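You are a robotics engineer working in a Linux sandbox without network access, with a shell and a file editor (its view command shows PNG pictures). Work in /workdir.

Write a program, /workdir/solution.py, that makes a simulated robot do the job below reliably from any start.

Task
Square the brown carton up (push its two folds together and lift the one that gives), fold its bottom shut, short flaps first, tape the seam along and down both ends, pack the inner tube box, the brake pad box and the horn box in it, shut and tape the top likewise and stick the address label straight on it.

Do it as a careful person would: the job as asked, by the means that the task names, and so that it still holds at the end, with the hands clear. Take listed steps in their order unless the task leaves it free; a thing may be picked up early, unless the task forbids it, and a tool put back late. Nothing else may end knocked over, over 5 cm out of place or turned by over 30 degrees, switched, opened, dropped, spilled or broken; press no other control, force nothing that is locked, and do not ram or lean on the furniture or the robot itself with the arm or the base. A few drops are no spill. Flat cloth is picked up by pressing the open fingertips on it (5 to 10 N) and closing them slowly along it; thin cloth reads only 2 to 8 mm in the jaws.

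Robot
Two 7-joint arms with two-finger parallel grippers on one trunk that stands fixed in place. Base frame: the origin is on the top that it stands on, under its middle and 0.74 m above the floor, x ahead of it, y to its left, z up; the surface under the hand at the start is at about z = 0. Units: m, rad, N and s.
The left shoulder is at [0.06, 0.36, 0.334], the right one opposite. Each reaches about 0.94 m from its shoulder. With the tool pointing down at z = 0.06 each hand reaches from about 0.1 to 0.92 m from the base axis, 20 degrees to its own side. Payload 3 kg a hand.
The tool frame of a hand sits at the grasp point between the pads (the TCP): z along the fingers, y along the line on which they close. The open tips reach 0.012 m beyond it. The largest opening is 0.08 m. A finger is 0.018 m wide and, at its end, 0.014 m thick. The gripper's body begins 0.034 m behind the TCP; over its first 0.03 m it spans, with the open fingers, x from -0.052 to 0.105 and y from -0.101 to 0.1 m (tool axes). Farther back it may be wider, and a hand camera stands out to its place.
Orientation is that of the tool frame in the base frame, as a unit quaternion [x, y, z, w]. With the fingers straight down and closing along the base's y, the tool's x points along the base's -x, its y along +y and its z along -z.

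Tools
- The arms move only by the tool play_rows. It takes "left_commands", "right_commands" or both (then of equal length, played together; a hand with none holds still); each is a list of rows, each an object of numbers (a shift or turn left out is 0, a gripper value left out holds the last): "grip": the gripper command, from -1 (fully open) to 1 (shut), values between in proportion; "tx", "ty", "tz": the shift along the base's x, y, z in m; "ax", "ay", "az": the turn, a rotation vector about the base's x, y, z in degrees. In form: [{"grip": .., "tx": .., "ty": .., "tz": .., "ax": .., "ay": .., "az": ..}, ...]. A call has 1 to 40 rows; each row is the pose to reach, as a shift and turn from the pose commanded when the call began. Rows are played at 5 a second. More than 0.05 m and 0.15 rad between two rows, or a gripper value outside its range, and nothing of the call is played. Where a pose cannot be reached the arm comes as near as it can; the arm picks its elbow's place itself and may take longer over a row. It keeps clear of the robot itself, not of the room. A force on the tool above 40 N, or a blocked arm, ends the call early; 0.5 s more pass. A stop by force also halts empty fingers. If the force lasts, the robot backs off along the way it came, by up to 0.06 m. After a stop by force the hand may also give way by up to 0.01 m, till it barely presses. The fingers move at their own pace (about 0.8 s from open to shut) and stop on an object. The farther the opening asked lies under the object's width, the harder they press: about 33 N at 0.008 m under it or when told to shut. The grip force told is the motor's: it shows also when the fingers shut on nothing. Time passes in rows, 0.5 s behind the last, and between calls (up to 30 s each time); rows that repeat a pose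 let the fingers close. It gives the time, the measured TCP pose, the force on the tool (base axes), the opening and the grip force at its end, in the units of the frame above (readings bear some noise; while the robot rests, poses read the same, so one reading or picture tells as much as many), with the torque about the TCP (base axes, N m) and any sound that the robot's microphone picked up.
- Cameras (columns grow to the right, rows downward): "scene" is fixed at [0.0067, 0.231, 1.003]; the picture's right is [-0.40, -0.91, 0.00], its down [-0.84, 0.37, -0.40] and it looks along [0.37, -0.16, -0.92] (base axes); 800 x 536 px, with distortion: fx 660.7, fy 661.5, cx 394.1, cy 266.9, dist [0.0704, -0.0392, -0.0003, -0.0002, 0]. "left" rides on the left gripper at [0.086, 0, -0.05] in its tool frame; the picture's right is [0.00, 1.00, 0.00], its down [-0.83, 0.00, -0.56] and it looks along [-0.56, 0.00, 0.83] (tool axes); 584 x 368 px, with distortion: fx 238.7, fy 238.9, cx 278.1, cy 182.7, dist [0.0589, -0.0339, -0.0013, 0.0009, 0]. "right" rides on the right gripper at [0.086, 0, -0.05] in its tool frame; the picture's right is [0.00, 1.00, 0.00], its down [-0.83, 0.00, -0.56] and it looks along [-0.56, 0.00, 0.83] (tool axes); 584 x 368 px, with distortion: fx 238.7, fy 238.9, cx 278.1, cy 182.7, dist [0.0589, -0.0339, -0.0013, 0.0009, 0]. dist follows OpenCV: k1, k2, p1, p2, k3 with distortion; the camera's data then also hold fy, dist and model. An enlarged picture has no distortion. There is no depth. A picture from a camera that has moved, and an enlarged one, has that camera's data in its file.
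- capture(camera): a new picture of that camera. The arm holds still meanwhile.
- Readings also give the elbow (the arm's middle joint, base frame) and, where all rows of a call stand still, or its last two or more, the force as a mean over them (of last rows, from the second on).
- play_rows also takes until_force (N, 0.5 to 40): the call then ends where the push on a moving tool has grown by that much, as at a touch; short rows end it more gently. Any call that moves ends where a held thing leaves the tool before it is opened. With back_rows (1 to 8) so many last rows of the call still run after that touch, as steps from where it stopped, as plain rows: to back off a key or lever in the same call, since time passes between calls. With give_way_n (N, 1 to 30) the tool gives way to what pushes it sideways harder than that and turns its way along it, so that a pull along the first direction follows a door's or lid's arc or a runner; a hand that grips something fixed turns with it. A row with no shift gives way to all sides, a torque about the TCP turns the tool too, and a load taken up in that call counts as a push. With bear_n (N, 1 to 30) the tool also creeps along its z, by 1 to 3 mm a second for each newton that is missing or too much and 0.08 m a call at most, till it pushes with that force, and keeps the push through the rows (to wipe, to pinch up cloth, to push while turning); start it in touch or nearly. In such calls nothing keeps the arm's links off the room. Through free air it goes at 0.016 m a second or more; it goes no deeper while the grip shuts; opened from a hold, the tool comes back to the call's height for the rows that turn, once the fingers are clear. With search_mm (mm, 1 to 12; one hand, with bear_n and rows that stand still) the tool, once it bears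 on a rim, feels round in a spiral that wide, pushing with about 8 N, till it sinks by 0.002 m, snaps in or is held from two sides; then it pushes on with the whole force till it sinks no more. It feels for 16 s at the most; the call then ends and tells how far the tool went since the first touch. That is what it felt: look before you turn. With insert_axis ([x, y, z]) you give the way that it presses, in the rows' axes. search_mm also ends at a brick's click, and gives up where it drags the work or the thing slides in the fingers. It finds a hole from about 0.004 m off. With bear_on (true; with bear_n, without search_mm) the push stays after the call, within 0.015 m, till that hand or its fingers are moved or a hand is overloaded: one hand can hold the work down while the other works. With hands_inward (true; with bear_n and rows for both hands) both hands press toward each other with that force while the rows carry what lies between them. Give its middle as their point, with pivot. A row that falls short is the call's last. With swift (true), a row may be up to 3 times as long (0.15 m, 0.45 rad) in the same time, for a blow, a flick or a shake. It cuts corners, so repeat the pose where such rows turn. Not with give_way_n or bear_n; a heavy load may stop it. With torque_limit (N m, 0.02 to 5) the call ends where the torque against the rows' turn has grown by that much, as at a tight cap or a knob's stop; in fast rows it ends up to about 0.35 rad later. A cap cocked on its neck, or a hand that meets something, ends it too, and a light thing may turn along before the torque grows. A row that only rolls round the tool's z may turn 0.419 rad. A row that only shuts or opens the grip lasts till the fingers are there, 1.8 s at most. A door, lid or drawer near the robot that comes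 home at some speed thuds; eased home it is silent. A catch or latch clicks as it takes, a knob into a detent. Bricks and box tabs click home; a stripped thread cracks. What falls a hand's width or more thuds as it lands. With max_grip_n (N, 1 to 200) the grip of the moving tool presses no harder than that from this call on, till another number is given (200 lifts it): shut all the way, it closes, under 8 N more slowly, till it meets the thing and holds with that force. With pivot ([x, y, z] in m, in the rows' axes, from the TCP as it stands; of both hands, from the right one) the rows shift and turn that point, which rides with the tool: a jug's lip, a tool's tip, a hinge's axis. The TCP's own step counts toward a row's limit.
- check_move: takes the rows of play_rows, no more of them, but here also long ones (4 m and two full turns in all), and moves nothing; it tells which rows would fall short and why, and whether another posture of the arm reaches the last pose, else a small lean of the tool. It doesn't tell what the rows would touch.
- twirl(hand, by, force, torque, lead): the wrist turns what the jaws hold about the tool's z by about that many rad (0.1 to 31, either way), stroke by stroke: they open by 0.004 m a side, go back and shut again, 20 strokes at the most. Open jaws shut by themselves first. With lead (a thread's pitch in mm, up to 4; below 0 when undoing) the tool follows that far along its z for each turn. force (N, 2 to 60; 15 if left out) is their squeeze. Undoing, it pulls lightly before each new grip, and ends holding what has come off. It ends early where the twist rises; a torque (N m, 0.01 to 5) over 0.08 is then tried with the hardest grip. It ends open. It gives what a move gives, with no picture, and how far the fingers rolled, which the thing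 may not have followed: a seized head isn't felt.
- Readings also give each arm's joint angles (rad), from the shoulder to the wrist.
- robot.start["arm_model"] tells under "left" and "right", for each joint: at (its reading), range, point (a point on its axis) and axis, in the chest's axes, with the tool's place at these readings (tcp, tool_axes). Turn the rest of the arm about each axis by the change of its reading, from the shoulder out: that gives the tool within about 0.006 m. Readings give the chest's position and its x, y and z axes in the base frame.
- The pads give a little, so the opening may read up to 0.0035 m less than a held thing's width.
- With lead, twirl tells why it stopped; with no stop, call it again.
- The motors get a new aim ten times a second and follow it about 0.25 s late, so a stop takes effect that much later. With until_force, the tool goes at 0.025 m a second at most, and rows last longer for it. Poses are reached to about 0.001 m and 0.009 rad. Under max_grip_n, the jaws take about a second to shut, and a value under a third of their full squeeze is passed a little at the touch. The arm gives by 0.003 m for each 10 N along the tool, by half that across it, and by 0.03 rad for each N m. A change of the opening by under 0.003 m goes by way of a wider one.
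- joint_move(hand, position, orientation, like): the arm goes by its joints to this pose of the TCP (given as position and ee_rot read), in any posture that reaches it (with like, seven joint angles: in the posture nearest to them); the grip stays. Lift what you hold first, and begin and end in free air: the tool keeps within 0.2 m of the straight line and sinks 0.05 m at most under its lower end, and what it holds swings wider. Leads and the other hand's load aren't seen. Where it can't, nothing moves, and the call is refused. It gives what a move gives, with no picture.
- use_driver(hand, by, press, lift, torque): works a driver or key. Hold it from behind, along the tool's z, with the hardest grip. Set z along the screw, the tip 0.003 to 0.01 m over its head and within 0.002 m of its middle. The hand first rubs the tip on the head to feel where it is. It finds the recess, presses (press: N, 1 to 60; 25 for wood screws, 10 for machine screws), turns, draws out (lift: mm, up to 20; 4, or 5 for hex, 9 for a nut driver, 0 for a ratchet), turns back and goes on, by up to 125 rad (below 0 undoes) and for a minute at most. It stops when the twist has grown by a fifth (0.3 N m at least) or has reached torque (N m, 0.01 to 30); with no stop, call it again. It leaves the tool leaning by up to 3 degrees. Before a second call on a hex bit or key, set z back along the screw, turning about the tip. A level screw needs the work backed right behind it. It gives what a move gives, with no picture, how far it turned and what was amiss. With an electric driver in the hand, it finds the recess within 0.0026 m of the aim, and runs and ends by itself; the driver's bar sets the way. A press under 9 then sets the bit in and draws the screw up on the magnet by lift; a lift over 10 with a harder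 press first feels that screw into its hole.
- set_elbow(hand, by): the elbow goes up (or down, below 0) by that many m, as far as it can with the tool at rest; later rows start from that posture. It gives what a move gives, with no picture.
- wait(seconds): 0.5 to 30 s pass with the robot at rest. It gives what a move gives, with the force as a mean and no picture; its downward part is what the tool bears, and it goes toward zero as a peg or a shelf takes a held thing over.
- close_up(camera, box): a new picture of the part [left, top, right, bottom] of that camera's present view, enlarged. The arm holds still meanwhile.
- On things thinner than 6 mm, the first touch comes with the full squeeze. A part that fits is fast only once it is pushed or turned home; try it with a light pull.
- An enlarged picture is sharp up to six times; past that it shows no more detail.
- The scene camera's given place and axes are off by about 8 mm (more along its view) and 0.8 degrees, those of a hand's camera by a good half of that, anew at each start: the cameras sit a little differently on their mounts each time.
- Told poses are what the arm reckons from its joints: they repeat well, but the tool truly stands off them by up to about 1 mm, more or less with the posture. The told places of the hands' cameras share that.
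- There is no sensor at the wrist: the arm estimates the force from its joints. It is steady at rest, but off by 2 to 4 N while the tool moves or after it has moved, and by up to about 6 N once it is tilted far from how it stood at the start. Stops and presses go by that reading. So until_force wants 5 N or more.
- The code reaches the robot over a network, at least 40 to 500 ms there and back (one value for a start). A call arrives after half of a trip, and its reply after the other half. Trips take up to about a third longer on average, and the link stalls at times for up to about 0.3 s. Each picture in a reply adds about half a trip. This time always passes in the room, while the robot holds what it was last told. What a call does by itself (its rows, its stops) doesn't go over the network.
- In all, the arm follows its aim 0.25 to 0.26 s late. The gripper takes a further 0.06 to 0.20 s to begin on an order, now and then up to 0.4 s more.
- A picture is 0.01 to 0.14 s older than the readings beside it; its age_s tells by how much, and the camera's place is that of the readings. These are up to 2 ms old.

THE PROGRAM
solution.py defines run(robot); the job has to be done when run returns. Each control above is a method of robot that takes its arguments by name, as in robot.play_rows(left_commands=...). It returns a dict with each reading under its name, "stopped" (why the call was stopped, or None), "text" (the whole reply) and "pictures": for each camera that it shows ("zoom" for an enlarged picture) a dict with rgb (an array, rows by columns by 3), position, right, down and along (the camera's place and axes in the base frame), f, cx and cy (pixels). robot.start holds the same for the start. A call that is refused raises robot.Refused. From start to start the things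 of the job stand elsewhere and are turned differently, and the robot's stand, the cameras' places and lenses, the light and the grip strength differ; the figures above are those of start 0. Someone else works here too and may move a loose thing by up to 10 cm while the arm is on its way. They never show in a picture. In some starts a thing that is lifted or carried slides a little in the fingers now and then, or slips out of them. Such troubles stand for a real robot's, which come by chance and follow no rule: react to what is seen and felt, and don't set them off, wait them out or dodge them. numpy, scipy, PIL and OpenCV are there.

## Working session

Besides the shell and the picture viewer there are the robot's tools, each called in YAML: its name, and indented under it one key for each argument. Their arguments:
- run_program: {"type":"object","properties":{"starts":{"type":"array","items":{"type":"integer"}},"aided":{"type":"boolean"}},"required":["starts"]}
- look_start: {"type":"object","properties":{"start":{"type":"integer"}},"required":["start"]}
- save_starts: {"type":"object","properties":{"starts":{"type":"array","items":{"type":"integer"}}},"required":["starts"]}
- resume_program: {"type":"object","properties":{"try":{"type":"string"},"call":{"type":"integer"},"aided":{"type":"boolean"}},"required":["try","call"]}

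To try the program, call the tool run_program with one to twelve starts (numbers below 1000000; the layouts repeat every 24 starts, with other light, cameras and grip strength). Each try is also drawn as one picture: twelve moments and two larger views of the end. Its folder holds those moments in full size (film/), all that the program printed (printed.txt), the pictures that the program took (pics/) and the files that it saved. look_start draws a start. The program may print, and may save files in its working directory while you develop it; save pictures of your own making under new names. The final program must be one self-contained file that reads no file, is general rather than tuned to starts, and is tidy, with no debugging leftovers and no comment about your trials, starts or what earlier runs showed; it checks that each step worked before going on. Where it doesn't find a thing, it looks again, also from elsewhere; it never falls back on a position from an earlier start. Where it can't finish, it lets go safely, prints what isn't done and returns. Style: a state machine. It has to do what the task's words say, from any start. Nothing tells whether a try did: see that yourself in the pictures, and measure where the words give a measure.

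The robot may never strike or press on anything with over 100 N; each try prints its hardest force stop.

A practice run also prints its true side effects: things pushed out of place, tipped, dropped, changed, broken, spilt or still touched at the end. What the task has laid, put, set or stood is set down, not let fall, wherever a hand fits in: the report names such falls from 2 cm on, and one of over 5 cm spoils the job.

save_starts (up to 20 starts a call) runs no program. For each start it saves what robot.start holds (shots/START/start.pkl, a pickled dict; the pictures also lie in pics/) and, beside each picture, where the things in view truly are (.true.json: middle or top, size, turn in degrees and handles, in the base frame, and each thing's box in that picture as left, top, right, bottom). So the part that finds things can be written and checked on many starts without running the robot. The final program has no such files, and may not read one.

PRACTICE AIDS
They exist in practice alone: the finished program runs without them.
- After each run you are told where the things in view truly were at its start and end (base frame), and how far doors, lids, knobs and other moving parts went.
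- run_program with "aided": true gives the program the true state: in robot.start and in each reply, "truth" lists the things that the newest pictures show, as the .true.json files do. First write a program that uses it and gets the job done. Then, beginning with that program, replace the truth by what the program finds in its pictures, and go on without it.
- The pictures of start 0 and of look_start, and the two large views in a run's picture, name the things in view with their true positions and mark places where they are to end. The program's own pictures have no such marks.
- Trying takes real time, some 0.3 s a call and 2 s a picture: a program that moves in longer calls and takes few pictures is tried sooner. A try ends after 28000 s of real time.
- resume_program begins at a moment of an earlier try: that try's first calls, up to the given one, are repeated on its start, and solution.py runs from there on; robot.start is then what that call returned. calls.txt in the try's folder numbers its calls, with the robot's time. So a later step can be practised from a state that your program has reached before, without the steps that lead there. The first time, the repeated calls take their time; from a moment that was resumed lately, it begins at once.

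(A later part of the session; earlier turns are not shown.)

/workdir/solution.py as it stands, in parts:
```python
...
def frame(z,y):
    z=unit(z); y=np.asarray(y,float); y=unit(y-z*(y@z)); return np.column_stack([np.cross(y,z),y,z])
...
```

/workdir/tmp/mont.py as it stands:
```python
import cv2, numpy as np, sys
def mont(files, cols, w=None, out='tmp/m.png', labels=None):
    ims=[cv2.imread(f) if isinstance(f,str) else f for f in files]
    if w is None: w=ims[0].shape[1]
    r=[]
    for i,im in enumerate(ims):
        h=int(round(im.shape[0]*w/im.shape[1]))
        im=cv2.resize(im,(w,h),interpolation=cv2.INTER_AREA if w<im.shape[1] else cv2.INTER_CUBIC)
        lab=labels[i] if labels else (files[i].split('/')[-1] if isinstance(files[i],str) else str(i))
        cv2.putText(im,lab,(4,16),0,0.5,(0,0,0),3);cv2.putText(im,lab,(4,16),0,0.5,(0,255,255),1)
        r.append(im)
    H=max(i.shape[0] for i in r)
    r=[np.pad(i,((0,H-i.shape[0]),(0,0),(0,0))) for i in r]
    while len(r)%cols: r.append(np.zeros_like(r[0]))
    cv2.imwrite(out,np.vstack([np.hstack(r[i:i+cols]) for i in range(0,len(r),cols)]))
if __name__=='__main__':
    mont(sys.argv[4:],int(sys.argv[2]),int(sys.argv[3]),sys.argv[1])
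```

```bash
cd /workdir; head -c 1500 runs/004_start22/printed.txt; cd runs/004_start22/pics; ls *.png; python3 /workdir/tmp/mont.py /workdir/tmp/m.png 3 584 $(ls *.png | grep -v ^000)
```

```text
 0.0802
right_grip_force: 0.1
right_joint angles: [0.024, 0.0, -0.024, 2.295, 0.0, 0.848, 0.0]
right_elbow: [0.142, -0.3599, 0.6501]
right joints allow a turn about the tool's z of: [1.92, -3.491]
chest position: [-0.0, -0.0001, 0.3341]
chest axes: [[1.0, 0.0, 0.0], [0.0, 1.0, 0.0], [0.0, 0.0, 1.0]]
['stopped', 'text', 'clock', 'left_position', 'left_ee_rot', 'left_wrist_force', 'left_moment', 'left_width', 'left_grip_force', 'left_joint angles', 'left_elbow', 'right_position', 'right_ee_rot', 'right_wrist_force', 'right_moment', 'right_width', 'right_grip_force', 'right_joint angles', 'right_elbow', "right joints allow a turn about the tool's z of", 'chest position', 'chest axes', 'truth', 'pictures'] []
{'stopped': None, 'text': 'right hand would fall short: row 2 (row 2: the arm is stretched; short by 0.617 m and 0.0 rad; no clear posture reaches the last pose from here)', 'right hand would fall short': 'row 2 (row 2: the arm is stretched; short by 0.617 m and 0.0 rad; no clear posture reaches the last pose from here)', 'truth': [{'name': 'brown carton', 'centre': [0.22, 0.058, 0.002], 'size': [0.23, 0.101, 0.004], 'yaw': -85.0, 'tilt': 0, 'foot_top_z': [0.0, 0.004]}, {'name': 'inner tube box', 'centre': [0.179, 0.248, 0.025], 'size': [0.105, 0.052, 0.05], 'yaw': 149.0, 'tilt': 0, 'foot_top_z': [0.0, 0.05]}, {'name': 'brown carton inside', 'top': [0.175, 0.053, 0.084], 'size': [0.218, 0.148], 'yaw': -85.0}, {'name': 'brake pad box', 'centre': [0.304, 0.375, 0.015], 'size':000_left.png
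000_right.png
000_scene.png
005_right.png
006_zoom.png
009_right.png
010_zoom.png
012_right.png
013_zoom.png
016_right.png
017_zoom.png
020_right.png
021_zoom.png
023_right.png
024_zoom.png
```

View /workdir/tmp/m.png

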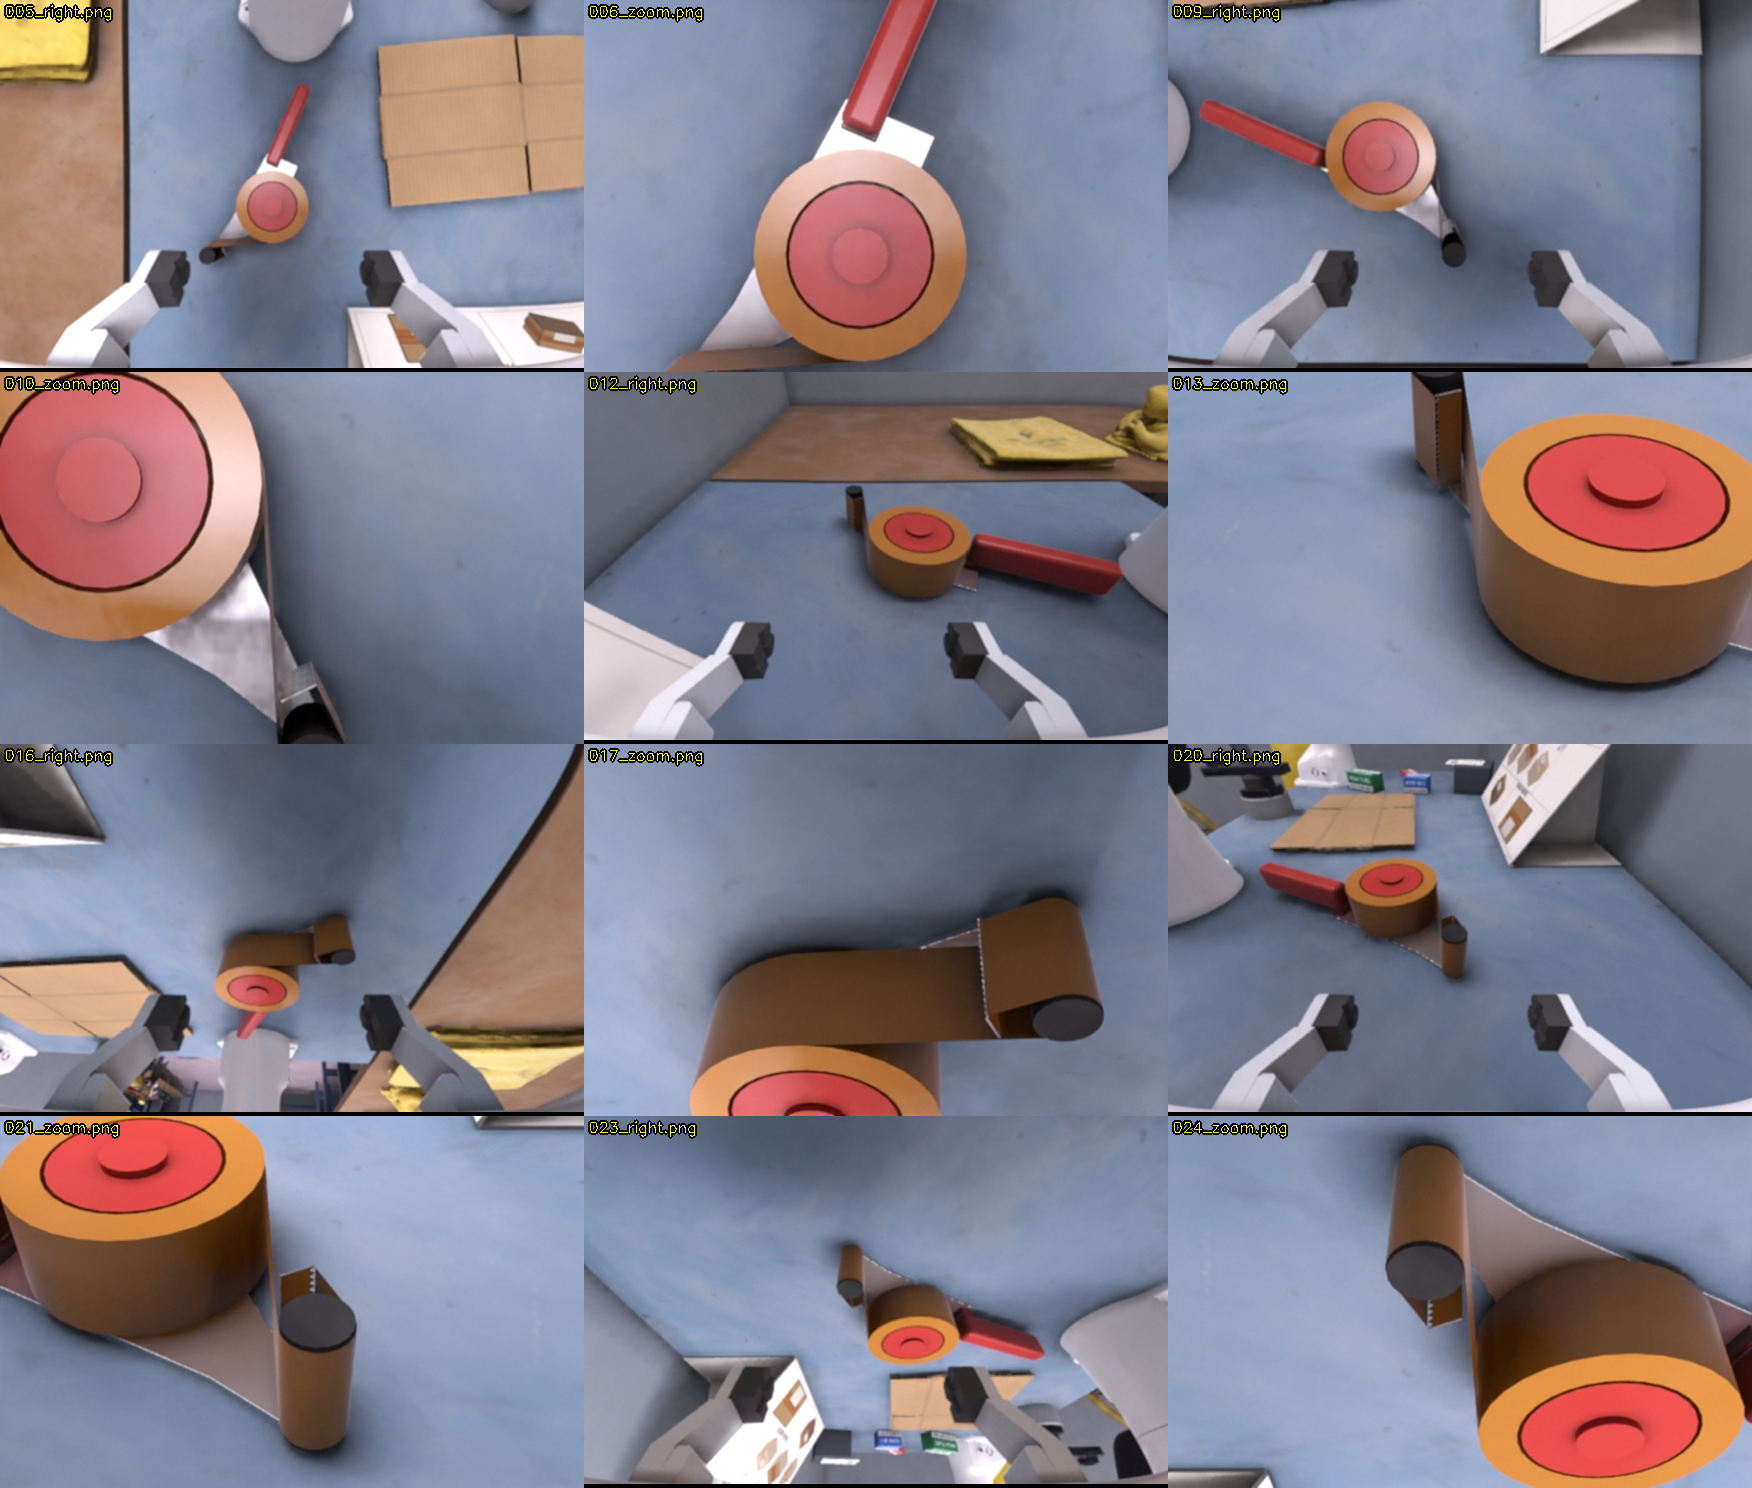

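```bash
cd /workdir; cat > tmp/camlib.py <<'E'
import numpy as np, cv2, json
def load(path):
    d=json.load(open(path[:-4]+'.json')); d={k:(np.array(v) if isinstance(v,list) else v) for k,v in d.items()}
    d['rgb']=cv2.imread(path)[:,:,::-1]; return d
def proj(c,P):
    P=np.asarray(P,float); q=P-c['position']
    x=q@c['right']; y=q@c['down']; z=q@c['along']; x=x/z; y=y/z
    if 'dist' in c:
        k1,k2,p1,p2,k3=c['dist']; r2=x*x+y*y; g=1+k1*r2+k2*r2*r2+k3*r2**3
        x,y=x*g+2*p1*x*y+p2*(r2+2*x*x), y*g+p1*(r2+2*y*y)+2*p2*x*y
    return np.stack([c['f']*x+c['cx'], c.get('fy',c['f'])*y+c['cy']],-1)
def ray(c,uv):
    uv=np.asarray(uv,float)
    x=(uv[...,0]-c['cx'])/c['f']; y=(uv[...,1]-c['cy'])/c.get('fy',c['f'])
    if 'dist' in c:
        k1,k2,p1,p2,k3=c['dist']; x0,y0=x,y
        for _ in range(10):
            r2=x*x+y*y; g=1+k1*r2+k2*r2*r2+k3*r2**3
            x,y=(x0-2*p1*x*y-p2*(r2+2*x*x))/g,(y0-p1*(r2+2*y*y)-2*p2*x*y)/g
    return x[...,None]*c['right']+y[...,None]*c['down']+c['along']
def onz(c,uv,z):
    d=ray(c,uv); t=(z-c['position'][2])/d[...,2]; return c['position']+d*t[...,None]
def rect(c,o,ex,ey,xr,yr,res,grid=0.01):
    xs=np.arange(xr[0],xr[1],res); ys=np.arange(yr[1],yr[0],-res)
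    P=np.asarray(o)+xs[None,:,None]*np.asarray(ex)+ys[:,None,None]*np.asarray(ey)
    uv=proj(c,P).astype(np.float32)
    im=cv2.remap(np.ascontiguousarray(c['rgb'][:,:,::-1]),uv[...,0],uv[...,1],cv2.INTER_CUBIC)
    if grid:
        for x in np.arange(np.ceil(xr[0]/grid),xr[1]/grid):
            for y in np.arange(np.ceil(yr[0]/grid),yr[1]/grid):
                cv2.circle(im,(int(round((x*grid-xr[0])/res)),int(round((yr[1]-y*grid)/res))),2 if x%5==0 and y%5==0 else 0,(0,255,0),-1)
            if x%2==0: cv2.putText(im,'%d'%round(x*grid*1000),(int((x*grid-xr[0])/res)-8,10),0,0.33,(0,255,255))
        for y in np.arange(np.ceil(yr[0]/grid),yr[1]/grid):
            if y%2==0: cv2.putText(im,'%d'%round(y*grid*1000),(0,int((yr[1]-y*grid)/res)+3),0,0.33,(0,255,255))
    return im
def tri(obs):
    A=np.zeros((3,3));b=np.zeros(3)
    for c,uv in obs:
        d=ray(c,uv); d=d/np.linalg.norm(d); M=np.eye(3)-np.outer(d,d); A+=M; b+=M@c['position']
    return np.linalg.solve(A,b)
E
python3 - <<'E'
import sys; sys.path.insert(0,'tmp')
from camlib import *; from mont import *
d='runs/004_start22/pics/'
a=np.radians(-23); ex=np.array([np.cos(a),np.sin(a),0]); ey=np.array([-np.sin(a),np.cos(a),0])
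ims=[]
for f,z in [('005_right',0.054),('009_right',0.054),('009_right',0.002)]:
    ims.append(rect(load(d+f+'.png'),[0.334,-0.393,z],ex,ey,(-0.17,0.17),(-0.08,0.08),0.0004))
for f,z in [('010_zoom',0.054),('017_zoom',0.054),('021_zoom',0.054),('024_zoom',0.054)]:
    ims.append(rect(load(d+f+'.png'),[0.334,-0.393,z],ex,ey,(0.09,0.175),(-0.08,0.0),0.0002))
top=np.vstack([np.hstack(ims[:2])]); bot=np.hstack(ims[3:])
W=max(top.shape[1],bot.shape[1])
cv2.imwrite('tmp/m.png',np.vstack([np.pad(i,((0,0),(0,W-i.shape[1]),(0,0))) for i in (top,bot)]))
E
```

```text
(no output)
```

View /workdir/tmp/m.png

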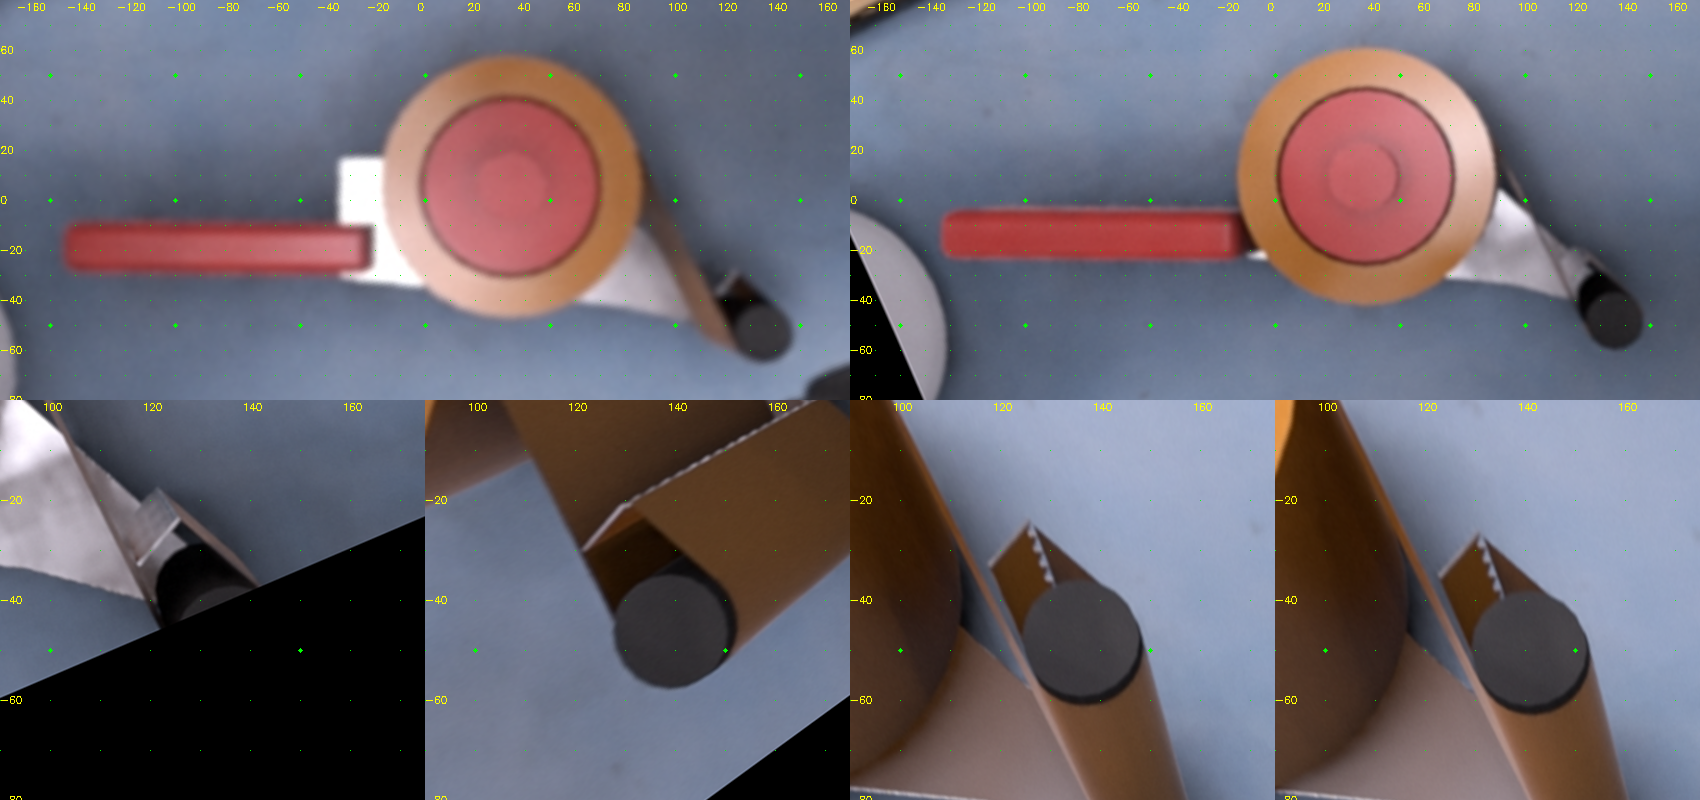

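```bash
cd /workdir; mkdir -p dev
cat > dev/core.py <<'E'
import math
import numpy as np
import cv2
from scipy.spatial.transform import Rotation as Rot

X, Y, Z = np.eye(3)
HANDS = ("left", "right")
OPEN, SHUT = -1.0, 1.0
rad = math.radians


def vec(*a):
    return np.array(a, float)


def unit(v):
    v = np.asarray(v, float)
    return v / np.linalg.norm(v)


def turn(axis, angle):
    return Rot.from_rotvec(unit(axis) * angle).as_matrix()


def rotvec(R):
    return Rot.from_matrix(R).as_rotvec()


def tool(z, x):
    """Tool axes with the fingers along z and the camera's side toward x."""
    z = unit(z)
    x = unit(np.asarray(x, float) - z * np.dot(x, z))
    return np.column_stack([x, np.cross(z, x), z])


def gap(width):
    """The gripper command for this opening."""
    return float(np.clip(1 - width / 0.04, -1, 1))


class Pose:
    def __init__(self, p, R, grip=None):
        self.p, self.R, self.grip = np.array(p, float), np.array(R, float), grip

    def moved(self, d, grip=None):
        return Pose(self.p + d, self.R, grip)

    def toward(self, other, t):
        R = Rot.from_rotvec(rotvec(other.R @ self.R.T) * t).as_matrix() @ self.R
        return Pose(self.p + (other.p - self.p) * t, R, other.grip)


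CAM_AT = vec(0.086, 0, -0.05)
CAM_AXES = Rot.from_matrix(np.array([[0, 1, 0], [-0.827, 0, -0.5622], [-0.5622, 0, 0.827]]).T).as_matrix()


def view_pose(eye, target, right):
    along = unit(np.subtract(target, eye))
    right = unit(np.asarray(right, float) - along * np.dot(right, along))
    R = np.column_stack([right, np.cross(along, right), along]) @ CAM_AXES.T
    return Pose(np.asarray(eye) - R @ CAM_AT, R)


class Arms:
    """Both arms, commanded by poses in the base frame."""

    def __init__(self, robot):
        self.robot = robot
        self.reply = robot.start
        self.aim = {h: self.pose(h) for h in HANDS}

    def pose(self, hand):
        return Pose(self.reply[hand + "_position"], Rot.from_quat(self.reply[hand + "_ee_rot"]).as_matrix())

    def force(self, hand):
        return np.array(self.reply[hand + "_wrist_force"])

    def width(self, hand):
        return self.reply[hand + "_width"]

    def joints(self, hand):
        return np.array(self.reply[hand + "_joint angles"])

    def sync(self, *hands):
        for h in hands or HANDS:
            self.aim[h] = self.pose(h)

    def rows(self, hand, poses):
        start, out = self.aim[hand], []
        for q in poses:
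            row = dict(zip(("tx", "ty", "tz"), map(float, q.p - start.p)))
            row.update(zip(("ax", "ay", "az"), map(float, np.degrees(rotvec(q.R @ start.R.T)))))
            if q.grip is not None:
                row["grip"] = float(q.grip)
            out.append(row)
        return out

    def play(self, paths, **options):
        """Play one pose a row; gives why it stopped, or None."""
        count = len(next(iter(paths.values())))
        for i in range(0, count, 40):
            args = {h + "_commands": self.rows(h, p[i:i + 40]) for h, p in paths.items()}
            self.reply = self.robot.play_rows(**args, **options)
            if self.reply["stopped"]:
                self.sync(*paths)
                return self.reply["stopped"]
            for h, p in paths.items():
                self.aim[h] = p[i:i + 40][-1]
        return None

    def move(self, step=0.04, spin=0.13, hold=0, left=None, right=None, **options):
        """Go through waypoints on straight lines, both hands in step."""
        ways = {h: w if isinstance(w, list) else [w] for h, w in (("left", left), ("right", right)) if w is not None}
        paths = {h: [] for h in ways}
        last = {h: self.aim[h] for h in ways}
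        for i in range(max(map(len, ways.values()))):
            goal = {h: w[min(i, len(w) - 1)] for h, w in ways.items()}
            n = max(max(np.linalg.norm(goal[h].p - last[h].p) / step,
                        np.linalg.norm(rotvec(goal[h].R @ last[h].R.T)) / spin) for h in ways)
            n = max(1, math.ceil(n - 1e-6))
            for h in ways:
                paths[h] += [last[h].toward(goal[h], (k + 1) / n) for k in range(n)]
            last = goal
        for h in ways:
            paths[h] += [paths[h][-1]] * hold
        return self.play(paths, **options)

    def grip(self, hand, value, **options):
        return self.play({hand: [self.aim[hand].moved(0, value)]}, **options)

    def swing(self, hand, pose, like=None):
        args = dict(hand=hand, position=pose.p.tolist(), orientation=Rot.from_matrix(pose.R).as_quat().tolist())
        if like is not None:
            args["like"] = [float(a) for a in like]
        self.reply = self.robot.joint_move(**args)
        self.aim[hand] = self.pose(hand) if self.reply["stopped"] else Pose(pose.p, pose.R)
        return self.reply["stopped"]
E
cat > dev/dbg.py <<'E'

np.set_printoptions(precision=3, suppress=True, linewidth=200)
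def show(a, tag='', hands=HANDS, st=None):
    r=a.reply
    s='[%s] t=%.1f'%(tag,r['clock'])
    for h in hands:
        s+=' | %s p=%s err=%s f=%s w=%.4f'%(h[0],np.array(r[h+'_position']),np.round((np.array(r[h+'_position'])-a.aim[h].p)*1000,1),r[h+'_wrist_force'],r[h+'_width'])
    if r['stopped']: s+=' STOP:'+str(r['stopped'])
    print(s)
def truth(r):
    return {t['name']:t for t in r.get('truth',[])}
def ctruth(r,tag=''):
    T=truth(r); s=tag
    for n,t in T.items():
        if n=='brown carton': s+=' C%s yaw%s tilt%s sz%s'%(t['centre'],t['yaw'],t['tilt'],t['size'])
        elif n.startswith('brown carton') and 'now' in t: s+=' '+''.join(w[0] if w!='bottom' else 'B' for w in n.split()[2:])+'=%d'%t['now']
    print(s)
def snap(a,tag='',cam='scene'):
    r=a.robot.capture(camera=cam); ctruth(r,tag); return r
E
cat > dev/e1.py <<'E'
def run(robot):
    a=Arms(robot)
    a.swing('left',Pose([0.35,0.12,0.3],tool(-Z,-X)))
    a.grip('left',SHUT)
    tg=vec(0.35,0.12,0.36)
    a.swing('right',view_pose(tg-0.3*Y,tg,-X)); show(a); print(a.joints('right'))
    robot.capture(camera='right')
    robot.close_up(camera='right',box=[278-60,183,278+60,183+76])
    a.move(left=Pose([0.35,0.12,0.3],tool(-Z,Y))); show(a)
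    robot.capture(camera='right')
    robot.close_up(camera='right',box=[278-60,183,278+60,183+76])
    a.grip('left',OPEN)
    robot.capture(camera='right')
    robot.close_up(camera='right',box=[278-60,183,278+60,183+76])
E
cat dev/core.py dev/dbg.py dev/e1.py > solution.py
```

```text
(no output)
```

run_program:
  starts: [0]

```text
start 0: the program ran to its end; ended at 12 s after 11 calls; force stops 0; side effects: none; picture: runs/005_start0/film.png
truly, at the start (base frame, m): brown carton middle [0.3, 0.043, 0.002], turned -80.0 degrees; inner tube box middle [0.253, 0.3, 0.025], turned 164.0 degrees; brown carton inside top [0.256, 0.035, 0.084], turned -80.0 degrees; brake pad box middle [0.31, 0.409, 0.015], turned 62.0 degrees; horn box middle [0.419, 0.382, 0.023], turned -165.0 degrees; address label middle [0.425, 0.265, 0.075], turned -91.0 degrees; carton leaflet middle [0.626, -0.042, 0.133], turned -92.0 degrees; brown carton back top flap middle [0.418, -0.098, 0.011], turned to 0.0 degrees (shut 90.0, open 0.0); brown carton front top flap middle [0.39, 0.059, 0.002], turned to 0.0 degrees (shut 90.0, open 0.0); brown carton left top flap middle [0.38, 0.093, 0.008], turned to 0.0 degrees (shut 90.0, open 0.0); label feeder middle [0.451, 0.265, 0.038], turned -91.0 degrees; brown carton back wall middle [0.329, -0.114, 0.011], turned to 178.0 degrees (shut 90.0, open 0.0); brown carton left wall middle [0.294, 0.078, 0.008], turned to 2.0 degrees (shut 90.0, open 0.0)
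truly, at the end (base frame, m): brown carton middle [0.3, 0.043, 0.002], turned -80.0 degrees; inner tube box middle [0.253, 0.3, 0.025], turned 164.0 degrees; brake pad box middle [0.31, 0.409, 0.015], turned 62.0 degrees; horn box middle [0.419, 0.382, 0.023], turned -165.0 degrees; address label middle [0.425, 0.265, 0.075], turned -91.0 degrees; brown carton left top flap middle [0.38, 0.093, 0.008], turned to 0.0 degrees (shut 90.0, open 0.0); brown carton left wall middle [0.294, 0.078, 0.008], turned to 2.0 degrees (shut 90.0, open 0.0); brown carton front top flap middle [0.39, 0.059, 0.002], turned to 0.0 degrees (shut 90.0, open 0.0); label feeder middle [0.451, 0.265, 0.038], turned -91.0 degrees; brown carton left bottom flap middle [0.208, 0.062, 0.008], turned to 0.0 degrees (shut 90.0, open 0.0); brown carton front bottom flap middle [0.21, 0.027, 0.002], turned to 0.0 degrees (shut 90.0, open 0.0); brown carton back top flap middle [0.418, -0.098, 0.011], turned to 0.0 degrees (shut 90.0, open 0.0); brown carton back wall middle [0.329, -0.114, 0.011], turned to 178.0 degrees (shut 90.0, open 0.0); carton leaflet middle [0.626, -0.042, 0.133], turned -92.0 degrees; brown carton back bottom flap middle [0.239, -0.13, 0.011], turned to 0.0 degrees (shut 90.0, open 0.0); red tape gun middle [0.334, -0.341, 0.029], turned -1.0 degrees
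truly, parts that move: brown carton back top flap turns from 90 (shut) to 0 (open) degrees: 0 at the start, 0 to 0 on the way, 0 at the end; brown carton front top flap turns from 90 (shut) to 0 (open) degrees: 0 at the start, 0 to 0 on the way, 0 at the end; brown carton left top flap turns from 90 (shut) to 0 (open) degrees: 0 at the start, 0 to 0 on the way, 0 at the end; brown carton back wall turns from 90 (shut) to 0 (open) degrees: 178 at the start, 178 to 178 on the way, 178 at the end; brown carton left wall turns from 90 (shut) to 0 (open) degrees: 2 at the start, 2 to 2 on the way, 2 at the end; brown carton left bottom flap turns from 90 (shut) to 0 (open) degrees: 0 at the start, 0 to 0 on the way, 0 at the end; brown carton front bottom flap turns from 90 (shut) to 0 (open) degrees: 0 at the start, 0 to 0 on the way, 0 at the end; brown carton back bottom flap turns from 90 (shut) to 0 (open) degrees: 0 at the start, 0 to 0 on the way, 0 at the end
[] t=7.3 | l p=[0.35 0.12 0.3 ] err=[-0.2  0.2  0.2] f=[-2.3, -1.1, 0.4] w=0.0000 | r p=[ 0.35  -0.09   0.403] err=[ 0.1  0.1 -0.3] f=[2.2, -1.9, 0.1] w=0.0800
[ 0.733 -0.764 -0.201  2.78   1.002  0.796 -1.641]
[] t=10.6 | l p=[0.35 0.12 0.3 ] err=[0.  0.  0.4] f=[-1.6, -0.6, -0.2] w=0.0000 | r p=[ 0.35  -0.09   0.403] err=[ 0.2  0.1 -0.3] f=[2.1, -1.0, -0.6] w=0.0800
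```

```bash
cd /workdir; ls runs/005_start0/pics/*.png; python3 - <<'E'
import sys,glob; sys.path.insert(0,'tmp')
from camlib import *; from mont import *
f=sorted(glob.glob('runs/005_start0/pics/*.png'))[3:]
ims=[rect(load(x),[0.35,0.12,0.3],[-1,0,0],[0,0,1],(-0.14,0.14),(-0.03,0.2),0.0005) for x in f[0::2]]
im2=[rect(load(x),[0.35,0.12,0.3],[-1,0,0],[0,0,1],(-0.07,0.07),(-0.025,0.06),0.00025) for x in f[1::2]]
cv2.imwrite('tmp/m.png',np.vstack([np.hstack(ims)[:,:1680],np.hstack(im2)[:,:1680]]))
E
```

```text
runs/005_start0/pics/000_left.png
runs/005_start0/pics/000_right.png
runs/005_start0/pics/000_scene.png
runs/005_start0/pics/005_right.png
runs/005_start0/pics/006_zoom.png
runs/005_start0/pics/008_right.png
runs/005_start0/pics/009_zoom.png
runs/005_start0/pics/011_right.png
runs/005_start0/pics/012_zoom.png
```

View /workdir/tmp/m.png

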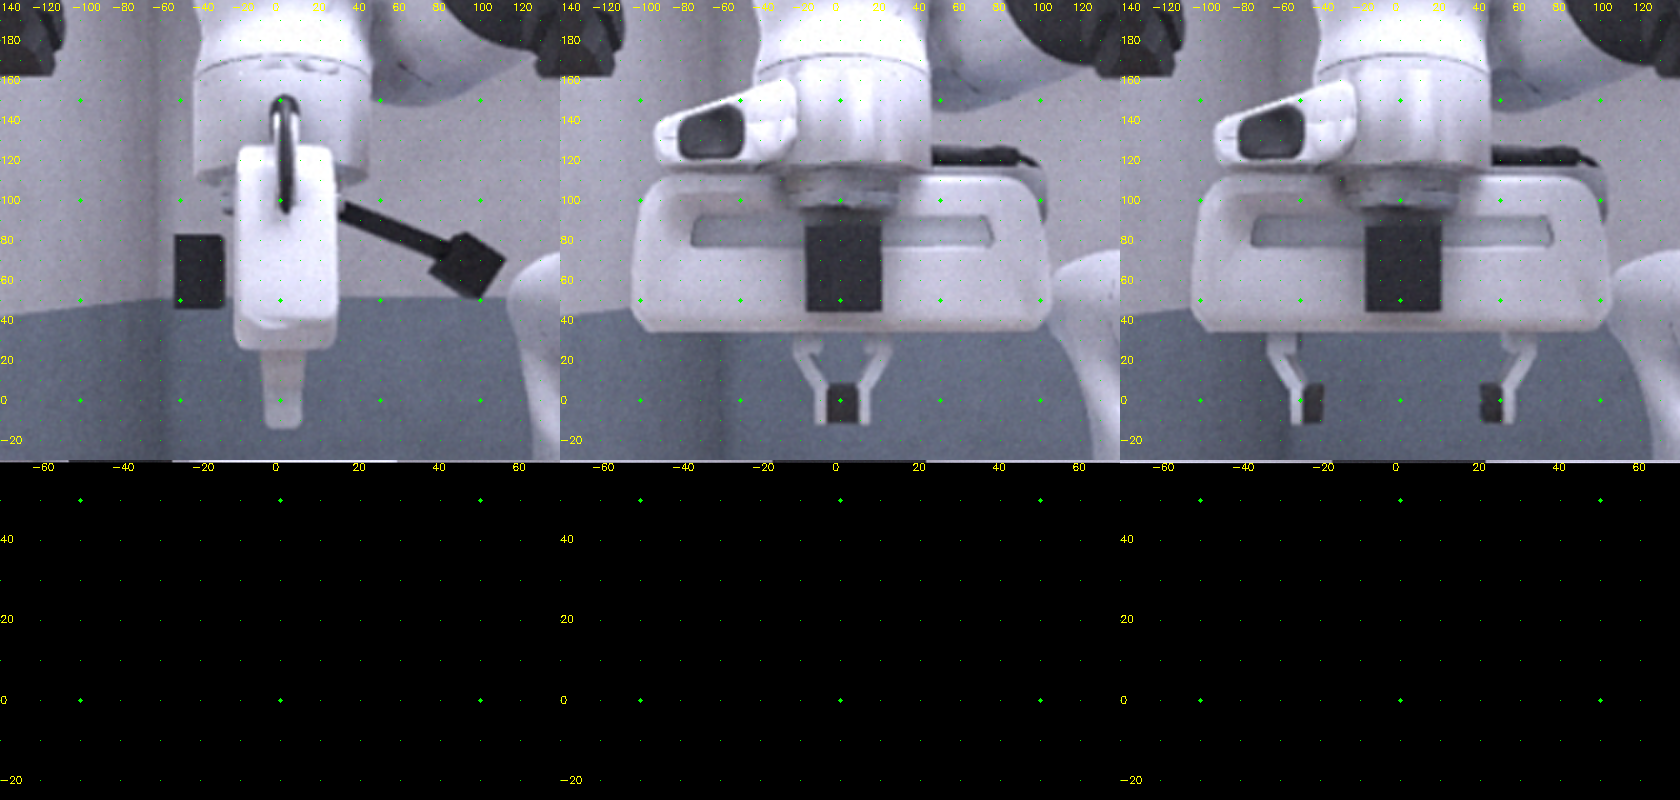

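```bash
cd /workdir
cat > dev/e2.py <<'E'
def run(robot):
    a=Arms(robot)
    T=truth(robot.start); c=vec(*T['brown carton']['centre']); c[2]=0
    ax=T['brown carton back wall']; yaw=math.atan2(ax['axis'][1],ax['axis'][0])
    yaw=rad(-79.7)
    e1=vec(math.cos(yaw),math.sin(yaw),0); e2=np.cross(Z,e1)
    L=c-0.115*e1; K=c+0.115*e1; Rr=c+0.275*e1
    RL=tool(-Z,-e1); RR=tool(-Z,e1)
    a.move(left=Pose(L-0.02*e1+0.2*Z,RL,SHUT),right=[Pose([0.42,-0.1,0.32],a.aim['right'].R),Pose(Rr+0.02*e1+0.2*Z,RR,SHUT)]); show(a,'above')
    print(a.joints('left'),a.joints('right'))
    a.move(left=Pose(L-0.02*e1+0.0135*Z,RL),right=Pose(Rr+0.02*e1+0.0135*Z,RR),step=0.03,hold=2); show(a,'down')
    a.move(left=Pose(L-0.009*e1+0.0135*Z,RL),step=0.004,hold=2); show(a,'L')
    for d in (0.011,0.009,0.008,0.007,0.006,0.005,0.004):
        a.move(right=Pose(Rr+d*e1+0.0135*Z,RR),step=0.004,hold=2); show(a,'R%.3f'%d)
        if a.force('right')@e1>10: break
    snap(a,'pushed')
    for al in (6,12,20,30,40,50):
        al=rad(al)
        a.move(right=Pose(K+(0.16*math.cos(al)+d)*e1+(0.0135+0.16*(math.sin(al)-math.sin(rad(2))))*Z,RR),step=0.005,hold=2); show(a,'al%d'%math.degrees(al)); ctruth(a.reply)
    snap(a,'50')
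    a.move(right=a.aim['right'].moved(0.08*e1),step=0.005,hold=2); show(a,'rel')
    snap(a,'rel')
    robot.wait(seconds=10)
    snap(a,'10s')
E
cat dev/core.py dev/dbg.py dev/e2.py > solution.py
```

```text
(no output)
```

run_program:
  starts: [0]
  aided: true

```text
start 0: the program ran to its end; ended at 46 s after 22 calls; force stops 1, the hardest at 42 N; side effects: none; picture: runs/006_start0/film.png
truly, at the start (base frame, m): brown carton middle [0.3, 0.043, 0.002], turned -80.0 degrees; inner tube box middle [0.253, 0.3, 0.025], turned 164.0 degrees; brown carton inside top [0.256, 0.035, 0.084], turned -80.0 degrees; brake pad box middle [0.31, 0.409, 0.015], turned 62.0 degrees; horn box middle [0.419, 0.382, 0.023], turned -165.0 degrees; address label middle [0.425, 0.265, 0.075], turned -91.0 degrees; carton leaflet middle [0.626, -0.042, 0.133], turned -92.0 degrees; brown carton back top flap middle [0.418, -0.098, 0.011], turned to 0.0 degrees (shut 90.0, open 0.0); brown carton front top flap middle [0.39, 0.059, 0.002], turned to 0.0 degrees (shut 90.0, open 0.0); brown carton left top flap middle [0.38, 0.093, 0.008], turned to 0.0 degrees (shut 90.0, open 0.0); label feeder middle [0.451, 0.265, 0.038], turned -91.0 degrees; brown carton back wall middle [0.329, -0.114, 0.011], turned to 178.0 degrees (shut 90.0, open 0.0); brown carton left wall middle [0.294, 0.078, 0.008], turned to 2.0 degrees (shut 90.0, open 0.0)
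truly, at the end (base frame, m): brown carton middle [0.299, 0.055, 0.002], turned -80.0 degrees; inner tube box middle [0.253, 0.3, 0.025], turned 164.0 degrees; brown carton inside top [0.255, 0.047, 0.084], turned -80.0 degrees; brake pad box middle [0.31, 0.409, 0.015], turned 62.0 degrees; horn box middle [0.419, 0.382, 0.023], turned -165.0 degrees; address label middle [0.425, 0.265, 0.075], turned -91.0 degrees; brown carton left wall middle [0.293, 0.09, 0.008], turned to 2.0 degrees (shut 90.0, open 0.0); brown carton left bottom flap middle [0.207, 0.075, 0.008], turned to 0.2 degrees (shut 90.0, open 0.0); brown carton left top flap middle [0.379, 0.105, 0.009], turned to -0.0 degrees (shut 90.0, open 0.0); red tape gun middle [0.334, -0.341, 0.029], turned -1.0 degrees; brown carton front bottom flap middle [0.209, 0.039, 0.002], turned to 0.0 degrees (shut 90.0, open 0.0); brown carton front top flap middle [0.389, 0.071, 0.002], turned to 0.4 degrees (shut 90.0, open 0.0); brown carton right wall middle [0.333, -0.137, 0.005], turned to 2.0 degrees (shut 90.0, open 0.0); brown carton right top flap middle [0.419, -0.122, 0.005], turned to -0.1 degrees (shut 90.0, open 0.0); brown carton right bottom flap middle [0.247, -0.152, 0.005], turned to 0.0 degrees (shut 90.0, open 0.0); brown carton back wall middle [0.327, -0.102, 0.011], turned to 178.0 degrees (shut 90.0, open 0.0)
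truly, parts that move: brown carton back top flap turns from 90 (shut) to 0 (open) degrees: 0 at the start, 0 to 0.5 on the way, 0.5 at the end; brown carton front top flap turns from 90 (shut) to 0 (open) degrees: 0 at the start, 0 to 0.4 on the way, 0.4 at the end; brown carton left top flap turns from 90 (shut) to 0 (open) degrees: 0 at the start, 0 to 0 on the way, -0 at the end; brown carton back wall turns from 90 (shut) to 0 (open) degrees: 178 at the start, 178 to 178 on the way, 178 at the end; brown carton left wall turns from 90 (shut) to 0 (open) degrees: 2 at the start, 2 to 2.1 on the way, 2 at the end; brown carton left bottom flap turns from 90 (shut) to 0 (open) degrees: 0 at the start, 0 to 0.2 on the way, 0.2 at the end; brown carton back bottom flap turns from 90 (shut) to 0 (open) degrees: 0 at the start, 0 to 0.4 on the way, 0.4 at the end; brown carton front bottom flap turns from 90 (shut) to 0 (open) degrees: 0 at the start, 0 to 0 on the way, 0 at the end
0.  -2.   0.3] f=[-0.5, -8.1, -0.2] w=0.0000
pushed C[0.3, 0.046, 0.002] yaw-80.0 tilt0 sz[0.23, 0.101, 0.004] lw=2 bw=178 lBf=0 ltf=0 btf=0 fBf=0 bBf=0 ftf=0
[al6] t=20.4 | l p=[0.278 0.168 0.013] err=[0.1 2.9 0. ] f=[-3.8, 8.4, -0.6] w=0.0000 | r p=[ 0.349 -0.233  0.024] err=[-0.6 -2.4 -0.6] f=[0.3, -9.0, -2.4] w=0.0000
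 C[0.3, 0.046, 0.005] yaw-80.0 tilt2 sz[0.23, 0.101, 0.004] lw=2 lBf=0 bw=178 ltf=0 btf=0 fBf=0 ftf=0 bBf=0
[al12] t=22.1 | l p=[0.278 0.169 0.013] err=[-0.   3.7 -0.3] f=[-4.3, 11.1, -0.3] w=0.0000 | r p=[ 0.349 -0.231  0.041] err=[-0.5 -3.  -0.6] f=[0.8, -12.3, -1.4] w=0.0000
 C[0.3, 0.048, 0.01] yaw-80.0 tilt4 sz[0.23, 0.101, 0.004] lw=2 lBf=0 bw=178 ltf=0 fBf=0 btf=0 ftf=0 bBf=0
[al20] t=24.1 | l p=[0.278 0.171 0.013] err=[-0.3  6.1  0. ] f=[-5.8, 15.2, -0.5] w=0.0000 | r p=[ 0.348 -0.227  0.062] err=[-0.5 -4.5 -1. ] f=[2.1, -17.1, 0.2] w=0.0000
 C[0.299, 0.05, 0.016] yaw-80.0 tilt7 sz[0.23, 0.101, 0.004] lw=2 lBf=0 ltf=0 bw=178 fBf=0 ftf=0 btf=0 bBf=0
[al29] t=26.2 | l p=[0.277 0.176 0.013] err=[-0.5 10.7 -0.2] f=[-7.2, 26.1, -1.5] w=0.0000 | r p=[ 0.347 -0.218  0.087] err=[ 1.3 -7.6 -0.5] f=[3.7, -31.3, 4.0] w=0.0000
 C[0.299, 0.056, 0.023] yaw-80.0 tilt11 sz[0.23, 0.101, 0.004] lw=2 lBf=0 ltf=0 bw=178 fBf=0 ftf=0 btf=0 bBf=0
[al40] t=27.5 | l p=[0.277 0.177 0.013] err=[-1.3 12.2 -0.4] f=[-1.8, -1.2, -2.3] w=0.0000 | r p=[ 0.346 -0.213  0.098] err=[0. 0. 0.] f=[-1.2, -0.7, -0.7] w=0.0000 STOP:stopped in row 4 (right hand): the force on the tool passed its limit at 42 N (the readings are from after the stop); the commanded pose is now the measured one
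 C[0.299, 0.055, 0.002] yaw-80.0 tilt0 sz[0.23, 0.101, 0.004] lw=2 lBf=0 ltf=0 bw=178 fBf=0 ftf=0 btf=0 bBf=0
[al50] t=30.7 | l p=[0.277 0.178 0.013] err=[-0.6 12.7 -0.1] f=[-2.1, -1.4, -2.2] w=0.0000 | r p=[ 0.34  -0.176  0.13 ] err=[ 0.4 -0.7 -0.2] f=[-1.8, -0.3, -1.2] w=0.0000
 C[0.299, 0.055, 0.002] yaw-80.0 tilt0 sz[0.23, 0.101, 0.004] lw=2 lBf=0 ltf=0 bw=178 fBf=0 ftf=0 btf=0 bBf=0
50 C[0.299, 0.055, 0.002] yaw-80.0 tilt0 sz[0.23, 0.101, 0.004] lw=2 lBf=0 ltf=0 bw=178 fBf=0 ftf=0 btf=0 bBf=0
[rel] t=34.9 | l p=[0.277 0.178 0.013] err=[-0.6 12.6 -0.1] f=[-2.1, -1.5, -1.7] w=0.0000 | r p=[ 0.354 -0.254  0.13 ] err=[-0.1 -0.3 -0.4] f=[-0.9, -0.7, -0.2] w=0.0000
rel C[0.299, 0.055, 0.002] yaw-80.0 tilt0 sz[0.23, 0.101, 0.004] lw=2 lBf=0 ltf=0 fBf=0 ftf=0 bw=178 btf=0 bBf=0
10s C[0.299, 0.055, 0.002] yaw-80.0 tilt0 sz[0.23, 0.101, 0.004] lw=2 lBf=0 ltf=0 fBf=0 ftf=0 bw=178 btf=0 bBf=0
```

```bash
cd /workdir; python3 - <<'E'
s=open('dev/core.py').read()
s=s.replace("self.sync(*paths)","self.sync()")
open('dev/core.py','w').write(s)
E
cat > dev/e3.py <<'E'
def run(robot):
    a=Arms(robot)
    yaw=rad(-79.7)
    e1=vec(math.cos(yaw),math.sin(yaw),0); e2=np.cross(Z,e1)
    def st(tag):
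        T=truth(a.reply); c=T['brown carton']
        print(tag,'F %.0f %.0f'%(-a.force('left')@e1,a.force('right')@e1),'z %.3f'%c['centre'][2],'tilt',c['tilt'],'lw',T['brown carton left wall']['now'],'bz',T['brown carton back wall']['centre'][2],a.reply['stopped'] or '')
        return T['brown carton left wall']['now']
    def fp(edge,out,tilt):
        # edge = place of the inner bottom edge of the tip
        z=-Z*math.cos(tilt)-out*math.sin(tilt); R=tool(z,out)
        return Pose(edge-R@vec(-0.009,0,0.012),R,SHUT)
    c=vec(*truth(a.reply)['brown carton']['centre']); c[2]=0
    a.move(left=fp(c-0.135*e1+0.2*Z,-e1,0),right=[Pose([0.42,-0.1,0.32],a.aim['right'].R),fp(c+0.295*e1+0.2*Z,e1,0)])
    for name,tl,tr,zl,zr,lift in [('edge',10,10,0.0035,0.0085,'right'),('liftleft',0,0,0.0015,0.0015,'left'),('over',10,-10,0.002,0.002,'right')]:
        tl,tr=rad(tl),rad(tr)
        c=vec(*truth(a.reply)['brown carton']['centre']); c[2]=0
        L=c-0.115*e1; Rr=c+0.275*e1
        a.move(left=[fp(L-0.01*e1+0.03*Z,-e1,tl),fp(L-0.01*e1+zl*Z,-e1,tl)],right=[fp(Rr+0.01*e1+0.03*Z,e1,tr),fp(Rr+0.01*e1+zr*Z,e1,tr)],step=0.02,hold=2)
        for d in (0,0.003,0.006,0.009):
            a.move(left=fp(L+d*e1+zl*Z,-e1,tl),right=fp(Rr-d*e1+zr*Z,e1,tr),step=0.003,hold=2)
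            al=st(name+' d=%.3f'%d)
            if al>5: break
        for k in range(3):
            a.move(**{lift:a.aim[lift].moved(0.01*Z)},step=0.004,hold=2); al=st(' lift')
        if al>5:
            snap(a); return
        a.move(**{lift:a.aim[lift].moved(-0.03*Z)},step=0.01)
        a.move(left=a.aim['left'].moved(-0.02*e1),right=a.aim['right'].moved(0.02*e1),step=0.005)
E
cat dev/core.py dev/dbg.py dev/e3.py > solution.py
```

```text
(no output)
```

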